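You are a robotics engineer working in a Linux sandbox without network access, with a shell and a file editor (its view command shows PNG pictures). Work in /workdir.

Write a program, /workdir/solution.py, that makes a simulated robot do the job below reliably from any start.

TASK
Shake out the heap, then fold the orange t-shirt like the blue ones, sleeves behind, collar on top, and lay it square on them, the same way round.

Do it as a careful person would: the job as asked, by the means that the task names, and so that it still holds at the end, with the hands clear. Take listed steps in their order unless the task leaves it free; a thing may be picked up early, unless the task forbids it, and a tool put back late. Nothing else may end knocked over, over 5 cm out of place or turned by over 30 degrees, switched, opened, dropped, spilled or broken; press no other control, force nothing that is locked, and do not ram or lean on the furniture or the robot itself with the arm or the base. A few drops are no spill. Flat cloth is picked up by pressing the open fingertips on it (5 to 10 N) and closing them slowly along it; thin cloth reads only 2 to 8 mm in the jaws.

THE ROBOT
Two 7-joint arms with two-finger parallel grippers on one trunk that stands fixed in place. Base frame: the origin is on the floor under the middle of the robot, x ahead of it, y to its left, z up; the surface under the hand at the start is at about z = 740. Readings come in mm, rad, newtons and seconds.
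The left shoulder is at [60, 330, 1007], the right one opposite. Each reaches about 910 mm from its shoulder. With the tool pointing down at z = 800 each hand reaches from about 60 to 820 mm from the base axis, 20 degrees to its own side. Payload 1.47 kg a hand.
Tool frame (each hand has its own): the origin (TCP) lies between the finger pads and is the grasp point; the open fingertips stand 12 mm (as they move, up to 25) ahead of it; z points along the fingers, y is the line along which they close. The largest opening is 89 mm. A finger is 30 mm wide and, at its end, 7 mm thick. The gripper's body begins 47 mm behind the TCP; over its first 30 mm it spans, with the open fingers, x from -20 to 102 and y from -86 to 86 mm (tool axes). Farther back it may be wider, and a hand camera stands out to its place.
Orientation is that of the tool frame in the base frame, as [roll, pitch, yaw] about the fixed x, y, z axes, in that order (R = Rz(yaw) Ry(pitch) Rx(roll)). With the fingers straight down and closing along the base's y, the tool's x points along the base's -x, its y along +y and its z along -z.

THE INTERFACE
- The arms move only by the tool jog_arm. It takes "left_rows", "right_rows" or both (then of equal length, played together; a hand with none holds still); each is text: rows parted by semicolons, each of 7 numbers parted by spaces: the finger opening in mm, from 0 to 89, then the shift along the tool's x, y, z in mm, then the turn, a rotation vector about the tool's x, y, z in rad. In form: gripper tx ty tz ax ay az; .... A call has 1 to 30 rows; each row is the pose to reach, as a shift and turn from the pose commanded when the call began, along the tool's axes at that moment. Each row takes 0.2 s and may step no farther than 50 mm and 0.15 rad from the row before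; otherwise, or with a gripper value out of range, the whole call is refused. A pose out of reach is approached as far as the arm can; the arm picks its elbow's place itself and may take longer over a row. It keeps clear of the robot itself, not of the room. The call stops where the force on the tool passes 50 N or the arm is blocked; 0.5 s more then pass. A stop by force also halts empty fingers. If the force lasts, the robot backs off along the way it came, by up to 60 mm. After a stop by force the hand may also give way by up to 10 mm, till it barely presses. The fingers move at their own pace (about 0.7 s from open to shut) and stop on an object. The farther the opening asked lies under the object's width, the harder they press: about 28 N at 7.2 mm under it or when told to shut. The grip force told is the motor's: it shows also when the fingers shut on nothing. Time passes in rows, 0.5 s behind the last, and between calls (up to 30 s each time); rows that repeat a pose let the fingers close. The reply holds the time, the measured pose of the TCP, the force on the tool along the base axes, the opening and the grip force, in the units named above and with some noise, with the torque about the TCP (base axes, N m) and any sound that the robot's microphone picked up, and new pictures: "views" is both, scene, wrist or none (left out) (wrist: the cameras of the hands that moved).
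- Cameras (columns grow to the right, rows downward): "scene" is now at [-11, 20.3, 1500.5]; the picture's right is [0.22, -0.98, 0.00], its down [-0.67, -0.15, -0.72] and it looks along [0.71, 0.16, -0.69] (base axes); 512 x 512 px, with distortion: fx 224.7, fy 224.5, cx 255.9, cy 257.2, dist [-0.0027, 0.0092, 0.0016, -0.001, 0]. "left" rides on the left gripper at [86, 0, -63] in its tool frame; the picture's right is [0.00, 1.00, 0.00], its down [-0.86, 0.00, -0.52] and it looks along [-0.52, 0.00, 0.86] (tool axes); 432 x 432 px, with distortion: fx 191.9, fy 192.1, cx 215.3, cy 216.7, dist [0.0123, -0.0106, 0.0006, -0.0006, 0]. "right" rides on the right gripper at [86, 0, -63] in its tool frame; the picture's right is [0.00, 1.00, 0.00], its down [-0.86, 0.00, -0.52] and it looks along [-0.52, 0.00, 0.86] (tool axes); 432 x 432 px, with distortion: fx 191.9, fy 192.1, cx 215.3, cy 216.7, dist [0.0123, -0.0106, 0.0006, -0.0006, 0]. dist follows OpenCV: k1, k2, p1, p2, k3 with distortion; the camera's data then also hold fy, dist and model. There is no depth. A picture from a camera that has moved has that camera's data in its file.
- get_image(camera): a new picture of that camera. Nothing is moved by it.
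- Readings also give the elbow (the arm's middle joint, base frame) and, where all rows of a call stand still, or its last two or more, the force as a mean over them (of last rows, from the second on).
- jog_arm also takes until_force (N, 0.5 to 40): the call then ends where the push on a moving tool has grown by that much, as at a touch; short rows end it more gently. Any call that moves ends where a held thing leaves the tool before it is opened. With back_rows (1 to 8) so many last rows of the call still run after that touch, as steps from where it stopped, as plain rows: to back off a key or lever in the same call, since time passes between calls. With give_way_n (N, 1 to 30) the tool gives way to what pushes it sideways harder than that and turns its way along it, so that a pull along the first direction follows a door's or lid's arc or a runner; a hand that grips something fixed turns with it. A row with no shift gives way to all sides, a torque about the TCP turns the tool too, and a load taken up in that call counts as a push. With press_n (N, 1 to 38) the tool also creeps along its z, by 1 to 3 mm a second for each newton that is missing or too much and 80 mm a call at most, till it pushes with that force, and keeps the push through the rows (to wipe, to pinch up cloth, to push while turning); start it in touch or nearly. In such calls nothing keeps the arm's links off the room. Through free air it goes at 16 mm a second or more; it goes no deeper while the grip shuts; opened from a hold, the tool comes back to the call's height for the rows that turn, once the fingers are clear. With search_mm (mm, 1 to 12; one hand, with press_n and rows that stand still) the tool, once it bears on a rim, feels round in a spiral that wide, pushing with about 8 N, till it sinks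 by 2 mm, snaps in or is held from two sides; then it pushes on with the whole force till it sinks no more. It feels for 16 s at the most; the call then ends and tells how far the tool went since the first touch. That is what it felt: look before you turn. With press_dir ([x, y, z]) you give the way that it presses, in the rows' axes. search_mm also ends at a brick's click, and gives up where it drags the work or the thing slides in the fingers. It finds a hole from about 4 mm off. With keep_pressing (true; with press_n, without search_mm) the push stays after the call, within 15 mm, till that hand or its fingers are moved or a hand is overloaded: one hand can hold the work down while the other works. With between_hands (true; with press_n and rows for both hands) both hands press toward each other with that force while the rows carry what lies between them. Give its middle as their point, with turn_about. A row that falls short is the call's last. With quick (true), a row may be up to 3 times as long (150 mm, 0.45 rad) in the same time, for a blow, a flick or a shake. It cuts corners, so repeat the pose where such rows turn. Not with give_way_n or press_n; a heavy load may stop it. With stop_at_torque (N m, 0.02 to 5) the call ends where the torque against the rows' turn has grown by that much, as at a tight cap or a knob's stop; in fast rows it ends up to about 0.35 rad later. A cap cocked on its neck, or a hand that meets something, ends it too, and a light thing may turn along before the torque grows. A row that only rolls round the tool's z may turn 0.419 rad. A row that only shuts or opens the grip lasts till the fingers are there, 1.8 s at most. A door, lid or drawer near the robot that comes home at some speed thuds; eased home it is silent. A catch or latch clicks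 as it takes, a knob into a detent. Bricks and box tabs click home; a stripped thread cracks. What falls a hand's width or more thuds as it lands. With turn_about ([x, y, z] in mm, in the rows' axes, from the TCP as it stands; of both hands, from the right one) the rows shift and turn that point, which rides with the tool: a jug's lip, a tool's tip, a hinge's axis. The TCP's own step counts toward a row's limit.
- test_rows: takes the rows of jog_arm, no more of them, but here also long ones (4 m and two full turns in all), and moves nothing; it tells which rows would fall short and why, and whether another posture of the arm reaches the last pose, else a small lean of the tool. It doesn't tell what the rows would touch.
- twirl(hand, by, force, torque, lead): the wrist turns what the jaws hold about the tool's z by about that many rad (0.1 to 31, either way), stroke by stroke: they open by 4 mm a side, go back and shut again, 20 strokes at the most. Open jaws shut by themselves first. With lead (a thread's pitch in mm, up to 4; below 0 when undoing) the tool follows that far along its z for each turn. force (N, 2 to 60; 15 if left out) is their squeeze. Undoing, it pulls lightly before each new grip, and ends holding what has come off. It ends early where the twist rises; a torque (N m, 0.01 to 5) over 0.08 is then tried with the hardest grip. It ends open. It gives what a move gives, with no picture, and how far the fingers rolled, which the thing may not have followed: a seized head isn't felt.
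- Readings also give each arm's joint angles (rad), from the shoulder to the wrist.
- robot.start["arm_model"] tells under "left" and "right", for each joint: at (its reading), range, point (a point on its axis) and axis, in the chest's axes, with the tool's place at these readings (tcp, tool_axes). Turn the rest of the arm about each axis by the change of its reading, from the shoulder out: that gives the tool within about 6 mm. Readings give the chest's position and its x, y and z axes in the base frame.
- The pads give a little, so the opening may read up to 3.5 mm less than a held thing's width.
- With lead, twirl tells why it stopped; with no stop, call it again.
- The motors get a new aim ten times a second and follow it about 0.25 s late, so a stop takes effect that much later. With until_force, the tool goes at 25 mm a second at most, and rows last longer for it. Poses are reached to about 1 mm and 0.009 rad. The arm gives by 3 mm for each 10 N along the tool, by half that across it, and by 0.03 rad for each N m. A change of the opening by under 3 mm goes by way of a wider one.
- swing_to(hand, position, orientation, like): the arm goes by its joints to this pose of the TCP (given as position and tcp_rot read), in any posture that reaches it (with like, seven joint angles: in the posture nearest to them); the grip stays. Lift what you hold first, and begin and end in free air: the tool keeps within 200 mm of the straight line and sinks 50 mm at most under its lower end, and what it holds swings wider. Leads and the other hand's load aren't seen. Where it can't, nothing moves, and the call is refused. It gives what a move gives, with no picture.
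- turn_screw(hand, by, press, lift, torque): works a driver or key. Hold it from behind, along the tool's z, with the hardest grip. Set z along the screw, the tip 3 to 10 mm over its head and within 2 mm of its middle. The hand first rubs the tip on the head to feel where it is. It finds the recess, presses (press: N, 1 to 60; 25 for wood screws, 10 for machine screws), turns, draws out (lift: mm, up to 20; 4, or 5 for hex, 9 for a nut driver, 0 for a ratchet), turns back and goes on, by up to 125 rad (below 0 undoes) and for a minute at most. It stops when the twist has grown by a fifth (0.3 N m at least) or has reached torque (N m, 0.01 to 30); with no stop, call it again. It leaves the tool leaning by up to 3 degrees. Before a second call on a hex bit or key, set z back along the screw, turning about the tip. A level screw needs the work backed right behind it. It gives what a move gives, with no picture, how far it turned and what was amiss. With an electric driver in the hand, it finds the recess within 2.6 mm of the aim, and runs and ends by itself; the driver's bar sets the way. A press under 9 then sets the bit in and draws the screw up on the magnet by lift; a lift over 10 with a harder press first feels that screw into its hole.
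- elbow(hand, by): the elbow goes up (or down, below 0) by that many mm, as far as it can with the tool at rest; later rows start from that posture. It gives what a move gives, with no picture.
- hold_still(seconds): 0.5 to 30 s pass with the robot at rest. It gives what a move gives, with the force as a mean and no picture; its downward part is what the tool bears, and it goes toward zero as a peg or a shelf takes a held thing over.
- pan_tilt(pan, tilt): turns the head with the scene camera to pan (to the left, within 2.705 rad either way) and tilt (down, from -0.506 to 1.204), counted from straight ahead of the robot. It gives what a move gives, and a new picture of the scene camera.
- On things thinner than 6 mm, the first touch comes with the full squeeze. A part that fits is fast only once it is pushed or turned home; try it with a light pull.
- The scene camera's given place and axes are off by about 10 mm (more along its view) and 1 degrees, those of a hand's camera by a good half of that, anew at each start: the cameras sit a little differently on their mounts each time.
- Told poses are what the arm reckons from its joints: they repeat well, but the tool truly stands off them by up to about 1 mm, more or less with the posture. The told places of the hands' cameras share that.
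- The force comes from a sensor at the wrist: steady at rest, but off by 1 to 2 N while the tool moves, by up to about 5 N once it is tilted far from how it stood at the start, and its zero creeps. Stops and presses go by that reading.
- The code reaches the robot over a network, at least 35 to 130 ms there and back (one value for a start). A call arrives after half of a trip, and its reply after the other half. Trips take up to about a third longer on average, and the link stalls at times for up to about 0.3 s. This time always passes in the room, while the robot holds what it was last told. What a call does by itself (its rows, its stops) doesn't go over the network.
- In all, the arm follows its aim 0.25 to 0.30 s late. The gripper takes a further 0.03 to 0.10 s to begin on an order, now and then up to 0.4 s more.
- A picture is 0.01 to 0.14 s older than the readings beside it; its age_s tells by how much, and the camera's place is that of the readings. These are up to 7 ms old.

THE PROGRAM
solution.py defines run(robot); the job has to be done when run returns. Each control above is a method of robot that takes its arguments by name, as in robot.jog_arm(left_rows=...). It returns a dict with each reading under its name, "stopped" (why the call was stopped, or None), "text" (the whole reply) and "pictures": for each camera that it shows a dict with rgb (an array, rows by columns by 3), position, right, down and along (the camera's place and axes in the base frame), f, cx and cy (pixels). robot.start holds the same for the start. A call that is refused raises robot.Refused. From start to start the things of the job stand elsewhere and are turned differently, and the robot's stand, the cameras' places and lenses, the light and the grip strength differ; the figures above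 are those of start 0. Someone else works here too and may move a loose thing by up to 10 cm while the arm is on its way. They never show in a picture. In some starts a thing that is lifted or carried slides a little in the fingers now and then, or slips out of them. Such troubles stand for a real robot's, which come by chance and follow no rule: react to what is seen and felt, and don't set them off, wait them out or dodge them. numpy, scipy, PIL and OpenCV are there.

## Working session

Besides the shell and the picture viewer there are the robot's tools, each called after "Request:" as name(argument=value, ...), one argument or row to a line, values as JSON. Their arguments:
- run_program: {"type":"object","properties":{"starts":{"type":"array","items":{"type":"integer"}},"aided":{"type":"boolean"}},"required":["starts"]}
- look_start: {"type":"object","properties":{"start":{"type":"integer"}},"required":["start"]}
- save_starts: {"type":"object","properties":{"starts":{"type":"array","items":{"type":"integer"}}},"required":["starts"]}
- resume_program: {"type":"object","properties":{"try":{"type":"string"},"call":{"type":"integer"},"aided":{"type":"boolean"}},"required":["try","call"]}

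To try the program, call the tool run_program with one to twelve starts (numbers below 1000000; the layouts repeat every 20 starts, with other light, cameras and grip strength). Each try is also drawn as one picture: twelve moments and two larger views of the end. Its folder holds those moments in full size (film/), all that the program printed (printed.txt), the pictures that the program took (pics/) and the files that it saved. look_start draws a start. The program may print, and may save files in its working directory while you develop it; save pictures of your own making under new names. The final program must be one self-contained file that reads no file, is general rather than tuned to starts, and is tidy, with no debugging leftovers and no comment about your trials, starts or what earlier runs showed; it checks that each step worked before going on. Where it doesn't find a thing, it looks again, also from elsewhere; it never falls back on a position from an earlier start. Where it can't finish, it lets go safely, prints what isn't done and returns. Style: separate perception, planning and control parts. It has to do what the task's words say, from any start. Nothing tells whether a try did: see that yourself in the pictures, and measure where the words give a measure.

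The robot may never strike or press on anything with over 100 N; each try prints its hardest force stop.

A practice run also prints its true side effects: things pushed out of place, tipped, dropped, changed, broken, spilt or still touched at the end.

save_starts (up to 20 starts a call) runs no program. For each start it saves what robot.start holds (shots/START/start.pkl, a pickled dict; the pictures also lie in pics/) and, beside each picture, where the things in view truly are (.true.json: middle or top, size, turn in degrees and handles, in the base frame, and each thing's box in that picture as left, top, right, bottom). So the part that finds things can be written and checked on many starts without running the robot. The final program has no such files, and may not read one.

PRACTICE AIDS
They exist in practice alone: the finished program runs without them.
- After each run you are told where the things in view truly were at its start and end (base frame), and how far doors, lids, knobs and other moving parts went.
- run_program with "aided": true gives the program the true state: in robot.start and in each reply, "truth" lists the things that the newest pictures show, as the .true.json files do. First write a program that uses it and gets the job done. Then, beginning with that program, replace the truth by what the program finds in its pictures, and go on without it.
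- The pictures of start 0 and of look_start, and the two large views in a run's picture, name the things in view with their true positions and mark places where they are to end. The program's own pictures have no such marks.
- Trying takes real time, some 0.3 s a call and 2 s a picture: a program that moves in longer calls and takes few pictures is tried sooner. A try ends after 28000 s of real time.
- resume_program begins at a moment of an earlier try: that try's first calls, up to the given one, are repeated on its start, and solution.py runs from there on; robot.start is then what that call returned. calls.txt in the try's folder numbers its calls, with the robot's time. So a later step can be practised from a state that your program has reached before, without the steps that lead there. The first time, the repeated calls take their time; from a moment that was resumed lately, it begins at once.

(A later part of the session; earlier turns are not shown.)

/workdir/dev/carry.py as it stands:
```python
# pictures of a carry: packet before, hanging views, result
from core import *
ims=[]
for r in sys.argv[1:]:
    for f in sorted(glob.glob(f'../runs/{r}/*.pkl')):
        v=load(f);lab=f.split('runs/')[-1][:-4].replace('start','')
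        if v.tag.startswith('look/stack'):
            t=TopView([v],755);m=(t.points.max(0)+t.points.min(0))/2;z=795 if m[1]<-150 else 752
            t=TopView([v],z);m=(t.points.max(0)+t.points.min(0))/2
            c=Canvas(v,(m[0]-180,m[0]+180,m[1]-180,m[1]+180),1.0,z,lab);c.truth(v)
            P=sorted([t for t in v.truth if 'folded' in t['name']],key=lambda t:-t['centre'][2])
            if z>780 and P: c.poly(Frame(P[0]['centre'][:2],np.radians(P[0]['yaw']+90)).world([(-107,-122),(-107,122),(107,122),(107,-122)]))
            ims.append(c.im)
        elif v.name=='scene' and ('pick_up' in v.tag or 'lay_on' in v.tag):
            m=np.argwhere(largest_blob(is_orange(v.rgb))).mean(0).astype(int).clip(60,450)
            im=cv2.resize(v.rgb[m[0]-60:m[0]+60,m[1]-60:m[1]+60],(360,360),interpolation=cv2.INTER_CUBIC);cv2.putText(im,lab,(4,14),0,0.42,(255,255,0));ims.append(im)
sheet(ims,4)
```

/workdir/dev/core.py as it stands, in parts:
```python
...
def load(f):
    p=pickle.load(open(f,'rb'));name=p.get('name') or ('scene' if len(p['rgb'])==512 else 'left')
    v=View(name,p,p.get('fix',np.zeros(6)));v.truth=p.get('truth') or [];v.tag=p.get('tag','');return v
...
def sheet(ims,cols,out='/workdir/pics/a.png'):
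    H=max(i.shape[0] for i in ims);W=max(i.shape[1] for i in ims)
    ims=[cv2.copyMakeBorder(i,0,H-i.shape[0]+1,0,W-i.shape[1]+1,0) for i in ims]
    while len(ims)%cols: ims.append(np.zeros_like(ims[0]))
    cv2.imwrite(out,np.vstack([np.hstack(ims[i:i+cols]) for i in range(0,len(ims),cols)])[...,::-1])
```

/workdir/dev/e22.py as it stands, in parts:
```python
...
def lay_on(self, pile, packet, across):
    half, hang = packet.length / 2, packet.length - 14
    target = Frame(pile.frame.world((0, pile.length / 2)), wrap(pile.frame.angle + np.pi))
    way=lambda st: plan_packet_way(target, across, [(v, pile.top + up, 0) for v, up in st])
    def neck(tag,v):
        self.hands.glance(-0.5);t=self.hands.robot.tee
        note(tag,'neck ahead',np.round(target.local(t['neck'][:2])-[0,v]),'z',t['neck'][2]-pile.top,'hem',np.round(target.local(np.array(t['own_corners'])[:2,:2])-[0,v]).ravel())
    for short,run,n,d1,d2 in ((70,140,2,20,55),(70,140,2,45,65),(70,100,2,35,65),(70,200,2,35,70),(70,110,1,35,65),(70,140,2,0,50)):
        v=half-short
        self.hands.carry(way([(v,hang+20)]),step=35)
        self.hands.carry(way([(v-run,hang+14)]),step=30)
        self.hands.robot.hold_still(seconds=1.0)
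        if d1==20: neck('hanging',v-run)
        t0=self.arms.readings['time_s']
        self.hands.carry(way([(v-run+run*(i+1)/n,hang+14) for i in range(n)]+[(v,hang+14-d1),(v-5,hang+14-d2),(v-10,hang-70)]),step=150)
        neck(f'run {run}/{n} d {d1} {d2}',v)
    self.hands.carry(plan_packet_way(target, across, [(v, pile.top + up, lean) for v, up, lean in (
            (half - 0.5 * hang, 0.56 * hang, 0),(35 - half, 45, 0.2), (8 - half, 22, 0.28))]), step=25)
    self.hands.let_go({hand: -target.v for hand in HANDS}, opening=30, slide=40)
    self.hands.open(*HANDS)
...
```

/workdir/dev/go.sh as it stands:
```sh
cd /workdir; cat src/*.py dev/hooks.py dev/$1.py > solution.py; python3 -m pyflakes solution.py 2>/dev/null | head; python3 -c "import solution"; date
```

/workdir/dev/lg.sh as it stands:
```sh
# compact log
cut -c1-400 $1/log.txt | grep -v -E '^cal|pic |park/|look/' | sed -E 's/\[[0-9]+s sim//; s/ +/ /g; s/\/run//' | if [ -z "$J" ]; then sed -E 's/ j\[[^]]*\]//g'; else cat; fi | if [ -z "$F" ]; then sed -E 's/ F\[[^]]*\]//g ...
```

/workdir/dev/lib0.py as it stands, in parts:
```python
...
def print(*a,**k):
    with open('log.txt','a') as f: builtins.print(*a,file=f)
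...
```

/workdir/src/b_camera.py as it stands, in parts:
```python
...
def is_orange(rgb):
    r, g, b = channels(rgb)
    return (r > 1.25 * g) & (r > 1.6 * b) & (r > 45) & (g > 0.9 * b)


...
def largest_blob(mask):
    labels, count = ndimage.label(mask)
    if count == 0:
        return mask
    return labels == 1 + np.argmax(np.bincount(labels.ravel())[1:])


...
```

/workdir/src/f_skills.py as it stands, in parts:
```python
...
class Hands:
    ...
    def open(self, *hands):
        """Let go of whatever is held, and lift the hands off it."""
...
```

View /workdir/pics/a.png

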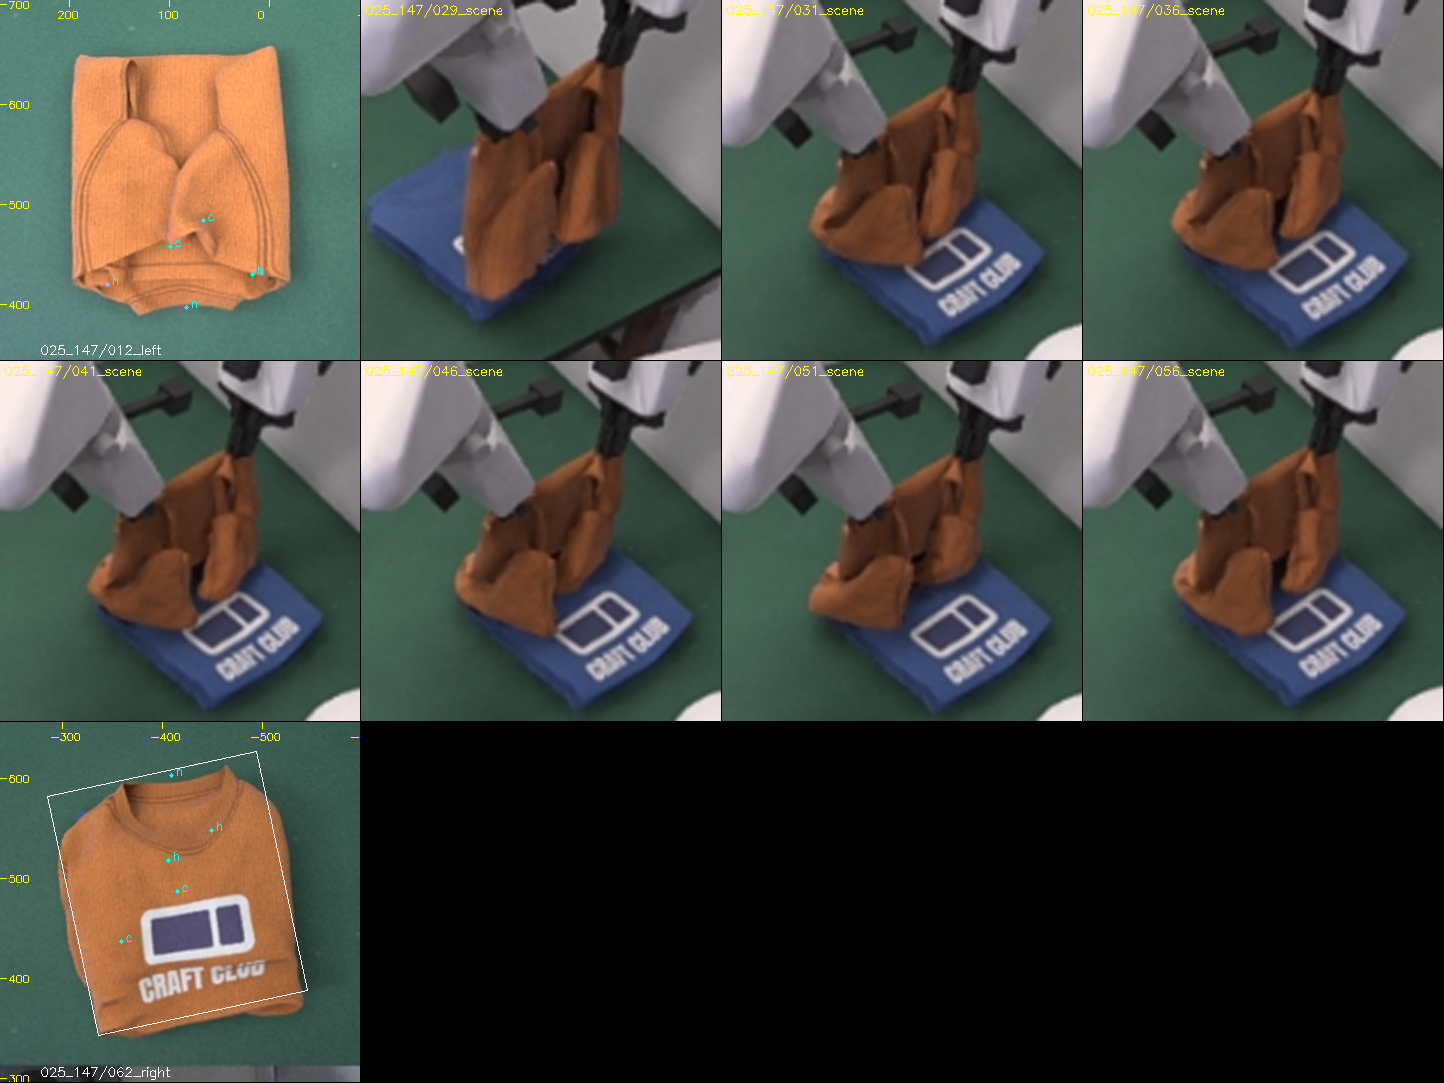

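```bash
cd /workdir && python3 - <<'EOF'
s=open('dev/e22.py').read()
s=s.replace("packet.length - 14","packet.length + 10")
s=s.replace("((70,140,2,20,55),(70,140,2,45,65),(70,100,2,35,65),(70,200,2,35,70),(70,110,1,35,65),(70,140,2,0,50))","((90,120,2,20,60),(90,120,2,0,60),(90,120,2,45,70),(90,80,2,15,60),(120,180,2,20,75),(120,180,2,50,85),(120,210,3,30,80),(70,120,2,20,60))")
s=s.replace("if d1==20: neck","if short==90 and d1==20: neck").replace("(v-10,hang-70)","(v-10,hang-80)").replace("(half - 0.5 * hang, 0.56 * hang, 0)","(half - 0.5 * hang, 0.5 * hang, 0)")
open('dev/e22.py','w').write(s)
EOF
sh dev/go.sh e22
```

```text
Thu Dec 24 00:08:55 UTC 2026
```

Request:
resume_program(
  try="022_start147",
  call=108,
  aided=true,
)

```text
start 147: the program crashed; ended at 258 s after 62 calls; force stops 0; side effects: tee is still touched; picture: runs/026_start147/film.png
truly, at the start (base frame, mm): orange club t-shirt middle [505.0, 71.0, 777.0], its own corners (two of the hem, then the upper outer ends) [[517.0, 3.0, 742.0], [487.0, 48.0, 742.0], [495.0, 181.0, 741.0], [568.0, 57.0, 745.0]], the middle of its top edge [512.0, 107.0, 797.0], 16% lying open; folded club t-shirt middle [485.0, -415.0, 771.0], turned -78.0 degrees; folded club t-shirt middle [493.0, -405.0, 750.0], turned -80.0 degrees
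truly, at the end (base frame, mm): orange club t-shirt middle [538.0, -411.0, 933.0], its own corners (two of the hem, then the upper outer ends) [[529.0, -359.0, 832.0], [518.0, -440.0, 850.0], [513.0, -399.0, 887.0], [488.0, -324.0, 877.0]], the middle of its top edge [561.0, -438.0, 795.0], 13% lying open; folded club t-shirt middle [485.0, -415.0, 771.0], turned -78.0 degrees; folded club t-shirt middle [493.0, -405.0, 750.0], turned -80.0 degrees
Traceback (most recent call last):
  File "solution.py", line 1294, in run
    job=dev_job(robot);job.stack(Frame((391.4,87.5),0.041))
                       ~~~~~~~~~^^^^^^^^^^^^^^^^^^^^^^^^^^^
  File "solution.py", line 1195, in stack
    self.lay_on(pile, packet, self.pick_up(top, packet))
    ~~~~~~~~~~~^^^^^^^^^^^^^^^^^^^^^^^^^^^^^^^^^^^^^^^^^
  File "solution.py", line 1281, in lay_on
    self.hands.carry(way([(v,hang+20)]),step=35)
    ~~~~~~~~~~~~~~~~^^^^^^^^^^^^^^^^^^^^^^^^^^^^
  File "solution.py", line 759, in carry
    raise Setback('the cloth slipped out of the fingers')
<run_path>.Setback: the cloth slipped out of the fingers
```

```bash
cd /workdir && grep NOTE runs/026_start147/log.txt; grep 'lay_on' runs/026_start147/log.txt | grep -v pic | awk '{print $1,$4}' | head -12 | tr '\n' ' '
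```

```text
NOTE pile [ 593.4 -391.4] -2.946 [208.6 230.3 777.3] packet [0.6 4.4] -0.02 216.821 253.868 0.959
NOTE hanging neck ahead [-38.   2.] z 11.707 hem [ 45. -15. -46. -15.]
NOTE run 120/2 d 20 60 neck ahead [-25.  47.] z 5.707 hem [ 53.  49. -47.  13.]
NOTE run 120/2 d 0 60 neck ahead [-37.  91.] z -2.293 hem [ 51.  61. -42.  13.]
NOTE run 120/2 d 45 70 neck ahead [-30.  26.] z 5.707 hem [ 51.  57. -51.  14.]
NOTE run 80/2 d 15 60 neck ahead [-31.  37.] z 5.707 hem [ 48.  44. -41.  -2.]
NOTE run 180/2 d 20 75 neck ahead [-36. 112.] z 6.707 hem [ 46.  83. -36.  26.]
NOTE run 180/2 d 50 85 neck ahead [-31.  35.] z 5.707 hem [ 53.  70. -38.  30.]
NOTE run 210/3 d 30 80 neck ahead [-32.  67.] z 5.707 hem [ 46.  64. -37.   7.]
25 204.2] 26 206.8] 27 208.3] 28 209.7] 30 211.8] 32 213.2] 33 214.9] 34 216.4] 35 218.1] 37 219.5] 38 221.2] 39 222.8] 
```

```bash
cd /workdir; sh dev/lg.sh runs/026_start147 | grep -v NOTE | sed -n '3,16p;40,60p' | cut -c1-200; cd dev; python3 carry.py 026_start147
```

```text
16 184.9] pinch_once/pinch/pick_up r:[649, 21, 749] w46.7
17 187.0] pinch_once/pinch/pick_up r:[626, 20, 749] w6.5
18 188.4] pick_up/stack r:[625, 20, 754] w5.5
19 190.8] pick_up/stack l:[647, 240, 902] w50.0
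20 192.0] pinch_once/pinch/pick_up l:[646, 168, 806] w46.7
22 194.1] pinch_once/pinch/pick_up l:[647, 168, 750] w47.1
23 196.1] pinch_once/pinch/pick_up l:[623, 167, 749] w2.1
24 199.8] pick_up/stack l:[430, 166, 1041] w1.5 r:[433, 18, 1041] w2.9
25 204.2] lay_on/stack l:[500, -331, 1061] w1.5 r:[529, -477, 1060] w2.9
26 206.8] lay_on/stack l:[382, -355, 1054] w1.5 r:[411, -500, 1055] w2.9
27 208.3] lay_on/stack l:[382, -355, 1054] w1.5 r:[411, -500, 1055] w2.9
28 209.7] neck/lay_on/stack l:[382, -355, 1054] w1.5 r:[411, -500, 1055] w2.9
30 211.8] lay_on/stack l:[490, -333, 960] w1.5 r:[519, -479, 961] w2.9
32 213.2] lay_on/stack l:[500, -331, 1061] w1.5 r:[528, -477, 1061] w2.9
62 257.6] lay_on/stack l:[519, -328, 1060] w0.8 r:[548, -474, 1060] w3.2
```

View /workdir/pics/a.png

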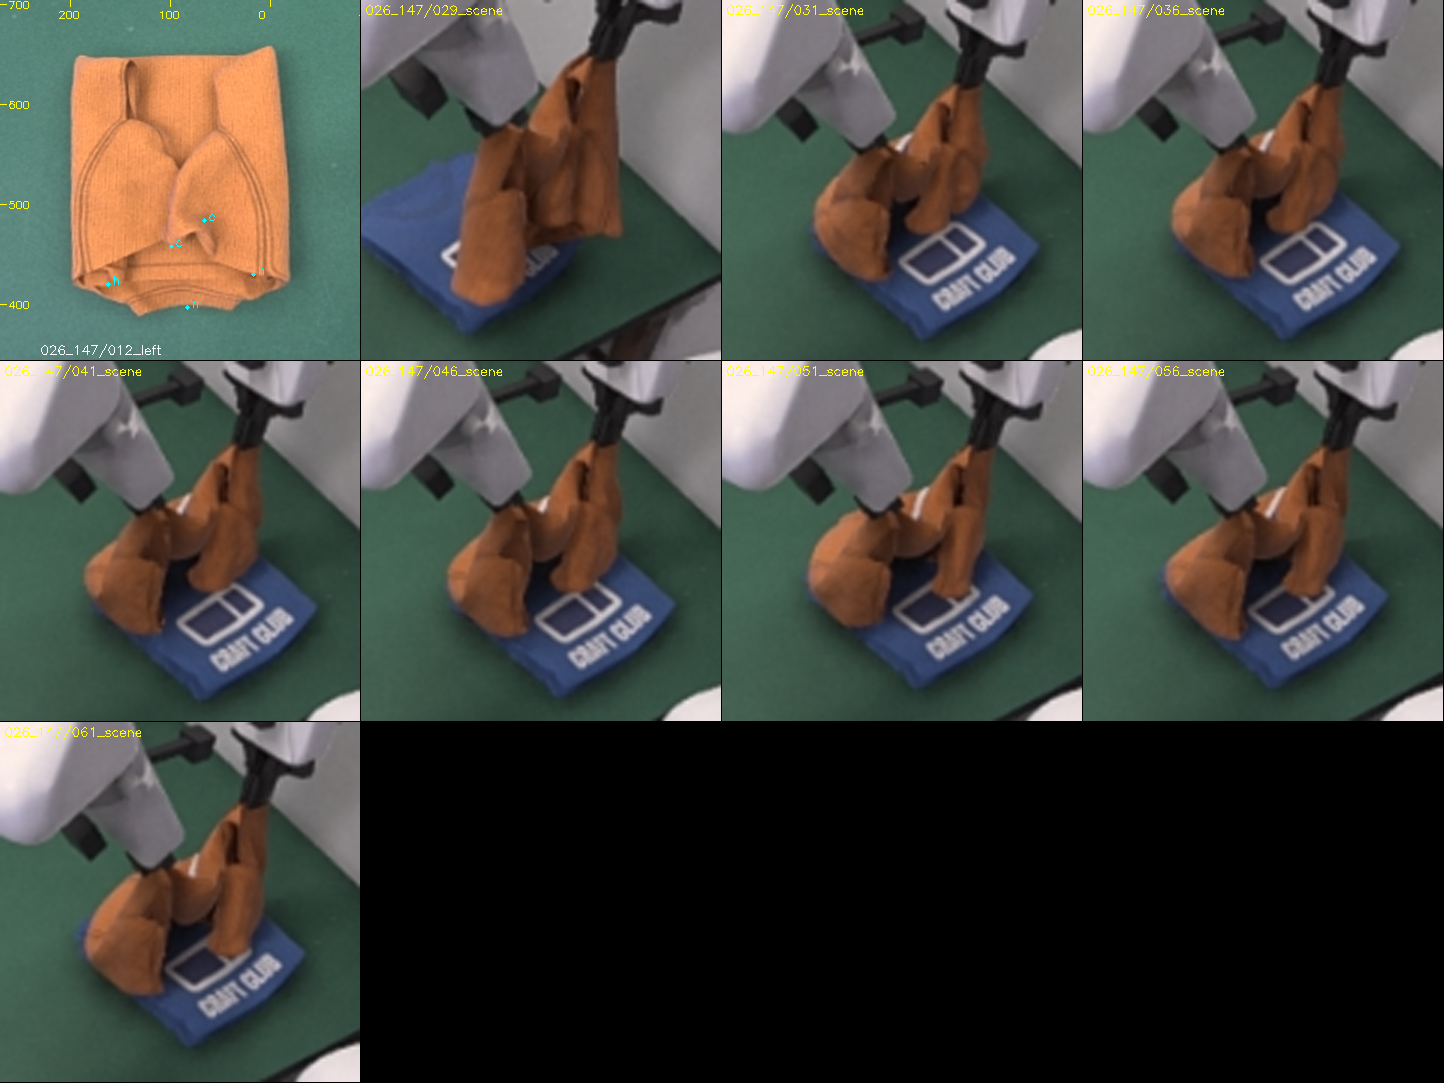

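```bash
cd /workdir/dev && python3 - <<'EOF'
from core import *
for r in ('018_start12','022_start140','022_start142','022_start147','023_start147','024_start147','025_start147'):
    out=[]
    for f in sorted(glob.glob(f'../runs/{r}/*_[lr]*.pkl')):
        v=load(f)
        if v.tag.startswith('look/') and not v.tag.startswith('look/survey'):
            t=[t for t in v.truth if 'orange' in t['name']]
            if t: out.append((v.tag.split('/')[1][:7],t[0]['top_z'],t[0]['lies_open']))
    print(r,out)
v=load('../runs/024_start147/035_right.pkl');print(v.truth)
im=cv2.imread('../runs/024_start147/film.png');print(im.shape)
a=cv2.resize(im[770:860,290:410],None,fx=5,fy=5,interpolation=cv2.INTER_CUBIC)
b=cv2.imread(sorted(glob.glob('../runs/024_start147/film/*'))[-1]);m=np.argwhere(largest_blob(is_orange(b[...,::-1]))).mean(0).astype(int)
b=cv2.resize(b[m[0]-55:m[0]+55,m[1]-65:m[1]+65],None,fx=5,fy=5,interpolation=cv2.INTER_CUBIC)
c=cv2.resize(v.rgb[40:320,80:360,::-1],None,fx=2,fy=2,interpolation=cv2.INTER_CUBIC)
sheet([b[...,::-1],c[...,::-1]],2)
EOF
```

```text
018_start12 [('run', 770.0, 0.51), ('run', 782.0, 0.41), ('get_pil', 782.0, 0.28), ('get_pil', 782.0, 0.28), ('get_pil', 782.0, 0.28), ('run', 782.0, 0.28), ('carry', 819.0, 0.27)]
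022_start140 [('fold_in', 766.0, 0.5), ('fold', 781.0, 0.38), ('measure', 791.0, 0.3), ('measure', 791.0, 0.3), ('stack', 791.0, 0.3)]
022_start142 [('fold_in', 767.0, 0.51), ('fold', 787.0, 0.36), ('measure', 793.0, 0.27), ('measure', 793.0, 0.27), ('stack', 793.0, 0.27)]
022_start147 [('fold_in', 771.0, 0.5), ('fold', 789.0, 0.39), ('measure', 794.0, 0.29), ('measure', 794.0, 0.29), ('stack', 794.0, 0.29), ('stack', 821.0, 0.3)]
023_start147 [('measure', 794.0, 0.29), ('measure', 794.0, 0.29), ('stack', 794.0, 0.29), ('stack', 826.0, 0.27)]
024_start147 [('measure', 794.0, 0.29), ('measure', 794.0, 0.29), ('stack', 794.0, 0.29), ('stack', 826.0, 0.27)]
025_start147 [('measure', 794.0, 0.29), ('measure', 794.0, 0.29), ('stack', 794.0, 0.29), ('stack', 821.0, 0.3)]
[{'name': 'orange club t-shirt', 'centre': [474.0, -413.0, 798.0], 'corners': [[358.0, -335.0, 803.0], [388.0, -528.0, 805.0], [591.0, -505.0, 795.0], [553.0, -296.0, 794.0]], 'top_z': 826.0, 'own_corners': [[543.0, -364.0, 787.0], [573.0, -441.0, 787.0], [496.0, -417.0, 783.0], [474.0, -382.0, 782.0]], 'lies_open': 0.27, 'neck': [601.0, -401.0, 784.0]}, {'name': 'folded club t-shirt', 'centre': [485.0, -415.0, 771.0], 'size': [215.0, 244.0, 21.0], 'yaw': -78.0, 'tilt': 0, 'foot_top_z': [761.0, 781.0]}, {'name': 'folded club t-shirt', 'centre': [493.0, -405.0, 750.0], 'size': [215.0, 244.0, 21.0], 'yaw': -80.0, 'tilt': 0, 'foot_top_z': [738.0, 762.0]}]
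(1000, 1280, 3)
```

View /workdir/pics/a.png

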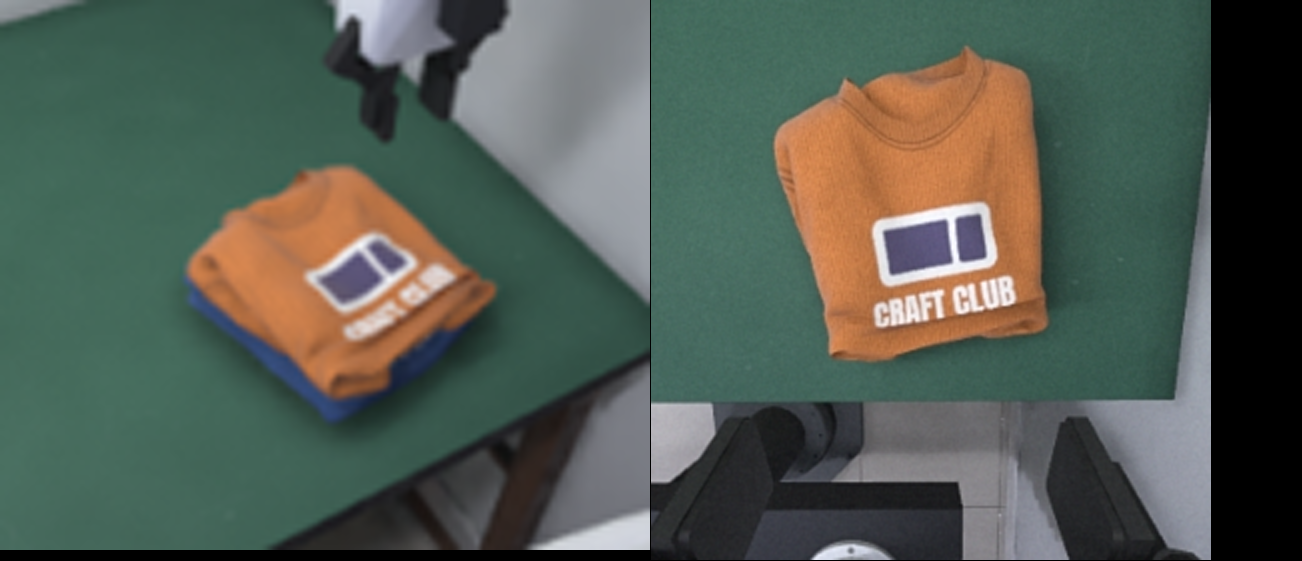

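```bash
cd /workdir; wc -l src/*.py dev/*.py dev/*.sh; cat src/a_geom.py src/b_camera.py src/c_map.py
```

```text
    63 src/a_geom.py
   138 src/b_camera.py
   132 src/c_map.py
   136 src/d_lie.py
    46 src/d_pile.py
   157 src/e_control.py
   205 src/f_skills.py
    93 src/g_plan.py
   256 src/h_task.py
    68 dev/calib.py
    17 dev/carry.py
    31 dev/core.py
    19 dev/e1.py
    26 dev/e10.py
    22 dev/e11.py
    24 dev/e12.py
    26 dev/e13.py
    21 dev/e14.py
    52 dev/e15.py
    47 dev/e16.py
    21 dev/e17.py
    35 dev/e2.py
    24 dev/e20.py
     7 dev/e21.py
    24 dev/e22.py
    39 dev/e3.py
    19 dev/e4.py
    17 dev/e5.py
    15 dev/e6.py
    29 dev/e7.py
    13 dev/e8.py
    26 dev/e9.py
    74 dev/fake.py
     2 dev/full.py
    44 dev/hooks.py
    26 dev/kin.py
    13 dev/lay.py
    98 dev/lib0.py
    72 dev/lib1.py
    14 dev/mont.py
    27 dev/neck.py
    14 dev/raw.py
    25 dev/rec.py
    24 dev/t_cal.py
    25 dev/topview.py
    17 dev/tv.py
    11 dev/v1.py
    10 dev/v2.py
     5 dev/v3.py
    14 dev/v4.py
     1 dev/go.sh
     2 dev/lg.sh
  2366 total
"""Shake out a heaped t-shirt, fold it like the ones on the pile and lay it on them.

Lengths are in mm and angles in rad, in the robot's base frame.  On a shirt, u runs
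across it from its middle line and v runs from the top of the neck towards the hem.
"""
from collections import namedtuple

import cv2
import numpy as np
from scipy import ndimage
from scipy.optimize import least_squares, minimize
from scipy.spatial.transform import Rotation, Slerp

HANDS = ('left', 'right')
SIDE = {'left': 1, 'right': -1}
OTHER = {'left': 'right', 'right': 'left'}
TABLE_Z = 740.0


def unit(vector):
    vector = np.asarray(vector, float)
    return vector / max(np.linalg.norm(vector), 1e-9)


def perp(vector):
    return np.array([-vector[1], vector[0]], float)


def heading(vector):
    return np.arctan2(vector[1], vector[0])


def direction(angle):
    return np.array([np.cos(angle), np.sin(angle)])


def wrap(angle):
    return (angle + np.pi) % (2 * np.pi) - np.pi


def distance(a, b):
    return np.linalg.norm(np.asarray(a, float) - b, axis=-1)


def at(xy, z):
    return np.array([xy[0], xy[1], z], float)


class Frame:
    """A shirt's (u, v) axes on the table: where its neck is and which way its hem lies."""

    def __init__(self, origin, angle):
        self.origin, self.angle = np.asarray(origin, float), angle
        self.v = direction(angle)
        self.u = perp(self.v)

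    def world(self, uv):
        return self.origin + np.asarray(uv, float) @ np.array([self.u, self.v])

    def local(self, xy):
        return (np.asarray(xy, float) - self.origin) @ np.array([self.u, self.v]).T


# ---------------------------------------------------------------------------------------
# Perception: cameras
# ---------------------------------------------------------------------------------------

class View:
    """One picture with its camera; `fix` is the turn and shift of the camera on its mount."""

    def __init__(self, name, picture, fix=(0,) * 6):
        self.name, self.rgb = name, picture['rgb']
        axes = np.array([picture['right'], picture['down'], picture['along']], float).T
        self.position = np.asarray(picture['position'], float) + axes @ np.asarray(fix[3:], float)
        self.axes = axes @ Rotation.from_rotvec(fix[:3]).as_matrix()
        self.focal = np.array([picture['f'], picture.get('fy', picture['f'])])
        self.centre = np.array([picture['cx'], picture['cy']])
        self.dist = np.asarray(picture.get('dist', [0] * 5), float)

    def slopes(self, points):
        """Tangents of the angles to the right of and below the optical axis."""
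        local = (np.asarray(points, float) - self.position) @ self.axes
        return np.clip(local[..., :2] / np.maximum(local[..., 2:], 1e-3), -1.7, 1.7)

    def project(self, points):
        x, y = np.moveaxis(self.slopes(points), -1, 0)
        k1, k2, p1, p2, k3 = self.dist
        r2 = x * x + y * y
        gain = 1 + r2 * (k1 + r2 * (k2 + r2 * k3))
        bent = np.stack([x * gain + 2 * p1 * x * y + p2 * (r2 + 2 * x * x),
                         y * gain + 2 * p2 * x * y + p1 * (r2 + 2 * y * y)], -1)
        return bent * self.focal + self.centre

    def rays(self, pixels):
        normal = ((np.asarray(pixels, float) - self.centre) / self.focal).reshape(-1, 1, 2)
        slopes = cv2.undistortPoints(normal, np.eye(3), self.dist).reshape(-1, 2)
        return np.c_[slopes, np.ones(len(slopes))] @ self.axes.T


def channels(rgb):
    return np.moveaxis(rgb.astype(np.float32), -1, 0)


def is_orange(rgb):
    r, g, b = channels(rgb)
    return (r > 1.25 * g) & (r > 1.6 * b) & (r > 45) & (g > 0.9 * b)


def is_green(rgb):
    r, g, b = channels(rgb)
    return (g - 0.7 * r - 0.3 * b > 0.12 * g) & (g > 0.93 * b) & (g > 12)


def is_blue(rgb):
    r, g, b = channels(rgb)
    return (b > 1.2 * g) & (b > 1.45 * r) & (b > 35)


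def is_white(rgb, cloth_red):
    """The print's white, judged against the brightness of the cloth round it."""
    r, g, b = channels(rgb)
    return (b > 0.62 * r) & (g > 0.72 * r) & (r > 0.62 * cloth_red)


def largest_blob(mask):
    labels, count = ndimage.label(mask)
    if count == 0:
        return mask
    return labels == 1 + np.argmax(np.bincount(labels.ravel())[1:])


def table_rim(rgb):
    """Sub-pixel points on the outline of the green table top."""
    smooth = cv2.GaussianBlur(rgb.astype(np.float32), (0, 0), 0.8)
    greenness = smooth @ np.array([-0.7, 1.0, -0.3], np.float32)
    mask = cv2.morphologyEx(is_green(smooth).astype(np.uint8), cv2.MORPH_OPEN, np.ones((5, 5)))
    offsets = np.arange(-4, 4.1, 0.5)
    found = [np.zeros((0, 2))]
    for contour in cv2.findContours(mask, cv2.RETR_EXTERNAL, cv2.CHAIN_APPROX_NONE)[0]:
        points = contour[:, 0].astype(float)
        if len(points) < 200:
            continue
        normals = (np.roll(points, -5, 0) - np.roll(points, 5, 0))[:, ::-1] * [-1, 1]
        normals /= np.linalg.norm(normals, axis=1, keepdims=True) + 1e-9
        inside = (points.min(1) > 6) & (points.max(1) < len(mask) - 7)
        points, normals = points[inside][::3], normals[inside][::3]
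        probes = points[:, None] + normals[:, None] * offsets[:, None]
        profile = ndimage.map_coordinates(greenness, [probes[..., 1], probes[..., 0]], order=1)
        inner, outer = profile[:, :3].mean(1), profile[:, -3:].mean(1)
        clean = (inner > 8) & (outer < 0.4 * inner) & (outer > -0.5 * inner)
        share = (profile - outer[:, None])[clean] / (inner - outer)[clean, None]
        found.append(points[clean] + normals[clean] * (0.5 * share.sum(1) - 4.25)[:, None])
    return np.vstack(found)


def calibrate(views):
    """Mounting errors of all cameras, from the table's outline being one flat rectangle.

    Returns the fix of each camera and the table's near, far, right and left edge.
    """
    names = HANDS + ('scene',)
    spread = np.array([[0.008] * 3 + [4, 4, 8]] * 2 + [[0.014] * 3 + [8, 8, 16]])
    rims = [(view, table_rim(view.rgb)) for view in views]
    rims = [(view, view.rays(rim) @ view.axes) for view, rim in rims if len(rim) > 10]

    def on_table(x):
        fixes = dict(zip(names, x[:18].reshape(3, 6) * spread))
        points, pixel = [], []
        for view, local in rims:
            fix = fixes[view.name]
            rays = local @ (view.axes @ Rotation.from_rotvec(fix[:3]).as_matrix()).T
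            eye = view.position + view.axes @ fix[3:]
            fall = np.maximum(-rays[:, 2], 0.05)
            depth = (eye[2] - TABLE_Z) / fall
            points.append(eye[:2] + rays[:, :2] * depth[:, None])
            pixel.append(depth * np.linalg.norm(rays, axis=1) / fall / view.focal[0])
        along = direction(x[22])
        return np.vstack(points) @ np.array([along, perp(along)]).T, np.concatenate(pixel)

    points, _ = on_table(np.zeros(23))
    edges = []
    for axis in (0, 1):
        low, high = np.percentile(points[:, axis], [0.5, 99.5])
        edges += [np.median(points[abs(points[:, axis] - end) < 45, axis]) for end in (low, high)]
    x = np.r_[np.zeros(18), edges, 0]
    for gate in (40, 15, 6):
        points, pixel = on_table(x)
        gaps = abs(points[:, [0, 0, 1, 1]] - x[18:22])
        edge = gaps.argmin(1)
        near = np.flatnonzero(gaps.min(1) < gate * np.maximum(1, pixel / 3))

        def residuals(x):
            miss = (on_table(x)[0][near, edge[near] // 2] - x[18 + edge[near]]) / pixel[near]
            soft = gate / 8
            robust = np.sign(miss) * soft * np.sqrt(np.log1p((miss / soft) ** 2))
            return np.r_[robust, 0.8 * x[:18], (x[18:22] - edges) / 200, x[22] / 0.2]

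        x = least_squares(residuals, x, x_scale=np.r_[np.ones(18), [5] * 4, 0.005], max_nfev=15).x
    return dict(zip(names, x[:18].reshape(3, 6) * spread)), x[18:22]


# ---------------------------------------------------------------------------------------
# Perception: the table from above
# ---------------------------------------------------------------------------------------

CELL = 2.0
MAP_ORIGIN = np.array([200.0, -720.0])
MAP_SHAPE = (440, 680)
MAP_XY = MAP_ORIGIN + CELL * np.moveaxis(np.indices(MAP_SHAPE), 0, -1)


def gripper_mask(view):
    """The pixels of a hand camera that its own gripper may hide."""
    below = (np.indices(view.rgb.shape[:2])[0] - view.centre[1]) / view.focal[1]
    plain = is_orange(view.rgb) | is_green(view.rgb) | is_blue(view.rgb)
    other = ndimage.binary_opening(~plain & (below > 0.1), iterations=2)
    mask = ndimage.binary_propagation(below > 0.7, mask=other | (below > 0.7))
    return ndimage.binary_dilation(mask, iterations=3).astype(np.uint8)


def rectify(view, z):
    """The picture laid on the level plane z, and the cells that the camera sees there."""
    points = np.dstack([MAP_XY, np.full(MAP_SHAPE, z)])
    pixels = view.project(points).astype(np.float32)
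    seen = (pixels.min(-1) > 1) & (pixels.max(-1) < len(view.rgb) - 2)
    rgb = cv2.remap(view.rgb, pixels[..., 0], pixels[..., 1], cv2.INTER_LINEAR)
    if view.name in HANDS:
        seen &= cv2.remap(gripper_mask(view), pixels[..., 0], pixels[..., 1], cv2.INTER_NEAREST) == 0
    return rgb, seen


def outline(mask):
    """The outer boundary of the largest blob, as points on the table."""
    contours = cv2.findContours(mask.astype(np.uint8), cv2.RETR_EXTERNAL, cv2.CHAIN_APPROX_NONE)[0]
    if not contours:
        return np.zeros((0, 2))
    return MAP_ORIGIN + CELL * max(contours, key=cv2.contourArea)[:, 0, ::-1]


class TopView:
    """What lies on the table, from one or more views; the earlier views take precedence."""

    def __init__(self, views, z=TABLE_Z + 4):
        self.rgb = np.zeros(MAP_SHAPE + (3,), np.uint8)
        self.seen = np.zeros(MAP_SHAPE, bool)
        for view in views:
            rgb, seen = rectify(view, z)
            self.rgb[seen & ~self.seen] = rgb[seen & ~self.seen]
            self.seen |= seen
        orange = largest_blob(ndimage.binary_opening(is_orange(self.rgb)))
        red, green, _ = channels(self.rgb)
        orange = ndimage.binary_dilation(orange, iterations=3, mask=red > 1.12 * green)
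        self.cloth, self.print = orange, np.zeros(MAP_SHAPE, bool)
        if orange.any():
            hull = cv2.convexHull(np.argwhere(orange)[:, ::-1].astype(np.int32))
            within = cv2.fillConvexPoly(np.zeros(MAP_SHAPE, np.uint8), hull, 1) > 0
            white = within & is_white(self.rgb, np.median(self.rgb[orange][:, 0]))
            white &= ~is_green(self.rgb)
            closed = ndimage.binary_closing(orange | white, iterations=2)
            self.cloth = largest_blob(ndimage.binary_fill_holes(closed))
            self.print = white & ~orange & ndimage.binary_fill_holes(orange)
        self.points = MAP_XY[self.cloth]
        self.outline = outline(self.cloth)
        self.area = len(self.points) * CELL ** 2

    def edge(self, near, outward, span=45, half_width=15):
        """Where the cloth ends, going outward along a finger's track through `near`."""
        along = (self.points - near) @ outward
        track = (abs((self.points - near) @ perp(outward)) < half_width) & (abs(along) < span)
        if track.sum() < 12 or along[track].max() > span - 2 * CELL:
            return None
        return near + outward * (np.sort(along[track])[-3] + CELL / 2)

    def extreme(self, outward, near=None, radius=80):
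        """The point of the outline that stands out farthest in a direction."""
        points = self.outline
        if near is not None and (distance(points, near) < radius).any():
            points = points[distance(points, near) < radius]
        along = points @ outward
        return points[along > along.max() - 2.5].mean(0)


# ---------------------------------------------------------------------------------------
# Perception: the shirt and the pile
# ---------------------------------------------------------------------------------------

NECK, SHOULDER, CUFF_TOP = (52, 0), (171, 52), (253, 98)
CUFF_LOW, ARMPIT, HEM = (213, 191), (171, 191), (171, 484)
HALF_SHIRT = np.array([(20, 10), NECK, (62, 14), SHOULDER, CUFF_TOP, CUFF_LOW, ARMPIT, HEM], float)
SHIRT = np.vstack([HALF_SHIRT, HALF_SHIRT[::-1] * [-1, 1]])
NECKLINE = np.array([(6, 14), (20, 12), (40, 7), (57, 0), (70, 9), (95, 21)], float)
SHIRT_AREA = cv2.contourArea(SHIRT.astype(np.float32))


def draw(polygons, shrink=1):
    """A mask of the map's cells inside any of the polygons."""
    canvas = np.zeros((MAP_SHAPE[0] // shrink, MAP_SHAPE[1] // shrink), np.uint8)
    for polygon in polygons:
        if len(polygon) > 2:
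            cells = (polygon - MAP_ORIGIN)[:, ::-1] / (CELL * shrink)
            cv2.fillPoly(canvas, [np.round(cells * 16).astype(np.int32)], 1, shift=4)
    return canvas > 0


def overlap(a, b):
    return np.count_nonzero(a & b) / max(np.count_nonzero(a | b), 1)


def refine(cost, guess, steps, rounds=150):
    guess = np.asarray(guess, float)
    simplex = np.vstack([guess, guess + np.diag(steps)])
    best = minimize(cost, guess, method='Nelder-Mead',
                    options={'initial_simplex': simplex, 'maxfev': rounds, 'xatol': 0.05})
    return best.fun, best.x


def fit_outline(mask, polygon, angles, within=True):
    """The frame in which a polygon covers a mask best `within` a region, and how well it does."""
    middle = MAP_XY[mask].mean(0)
    moments = cv2.moments(polygon.astype(np.float32))
    centroid = np.array([moments['m10'], moments['m01']]) / moments['m00']

    def frame(x):
        return Frame(Frame(x[:2], x[2]).world(-centroid), x[2])

    def cost(x):
        return -overlap(mask & within, draw([frame(x).world(polygon)]) & within)

    guesses = sorted((np.r_[middle, angle] for angle in angles), key=cost)[:2]
    score, best = min((refine(cost, guess, [8, 8, 0.06]) for guess in guesses), key=lambda r: r[0])
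    return frame(best), -score
```

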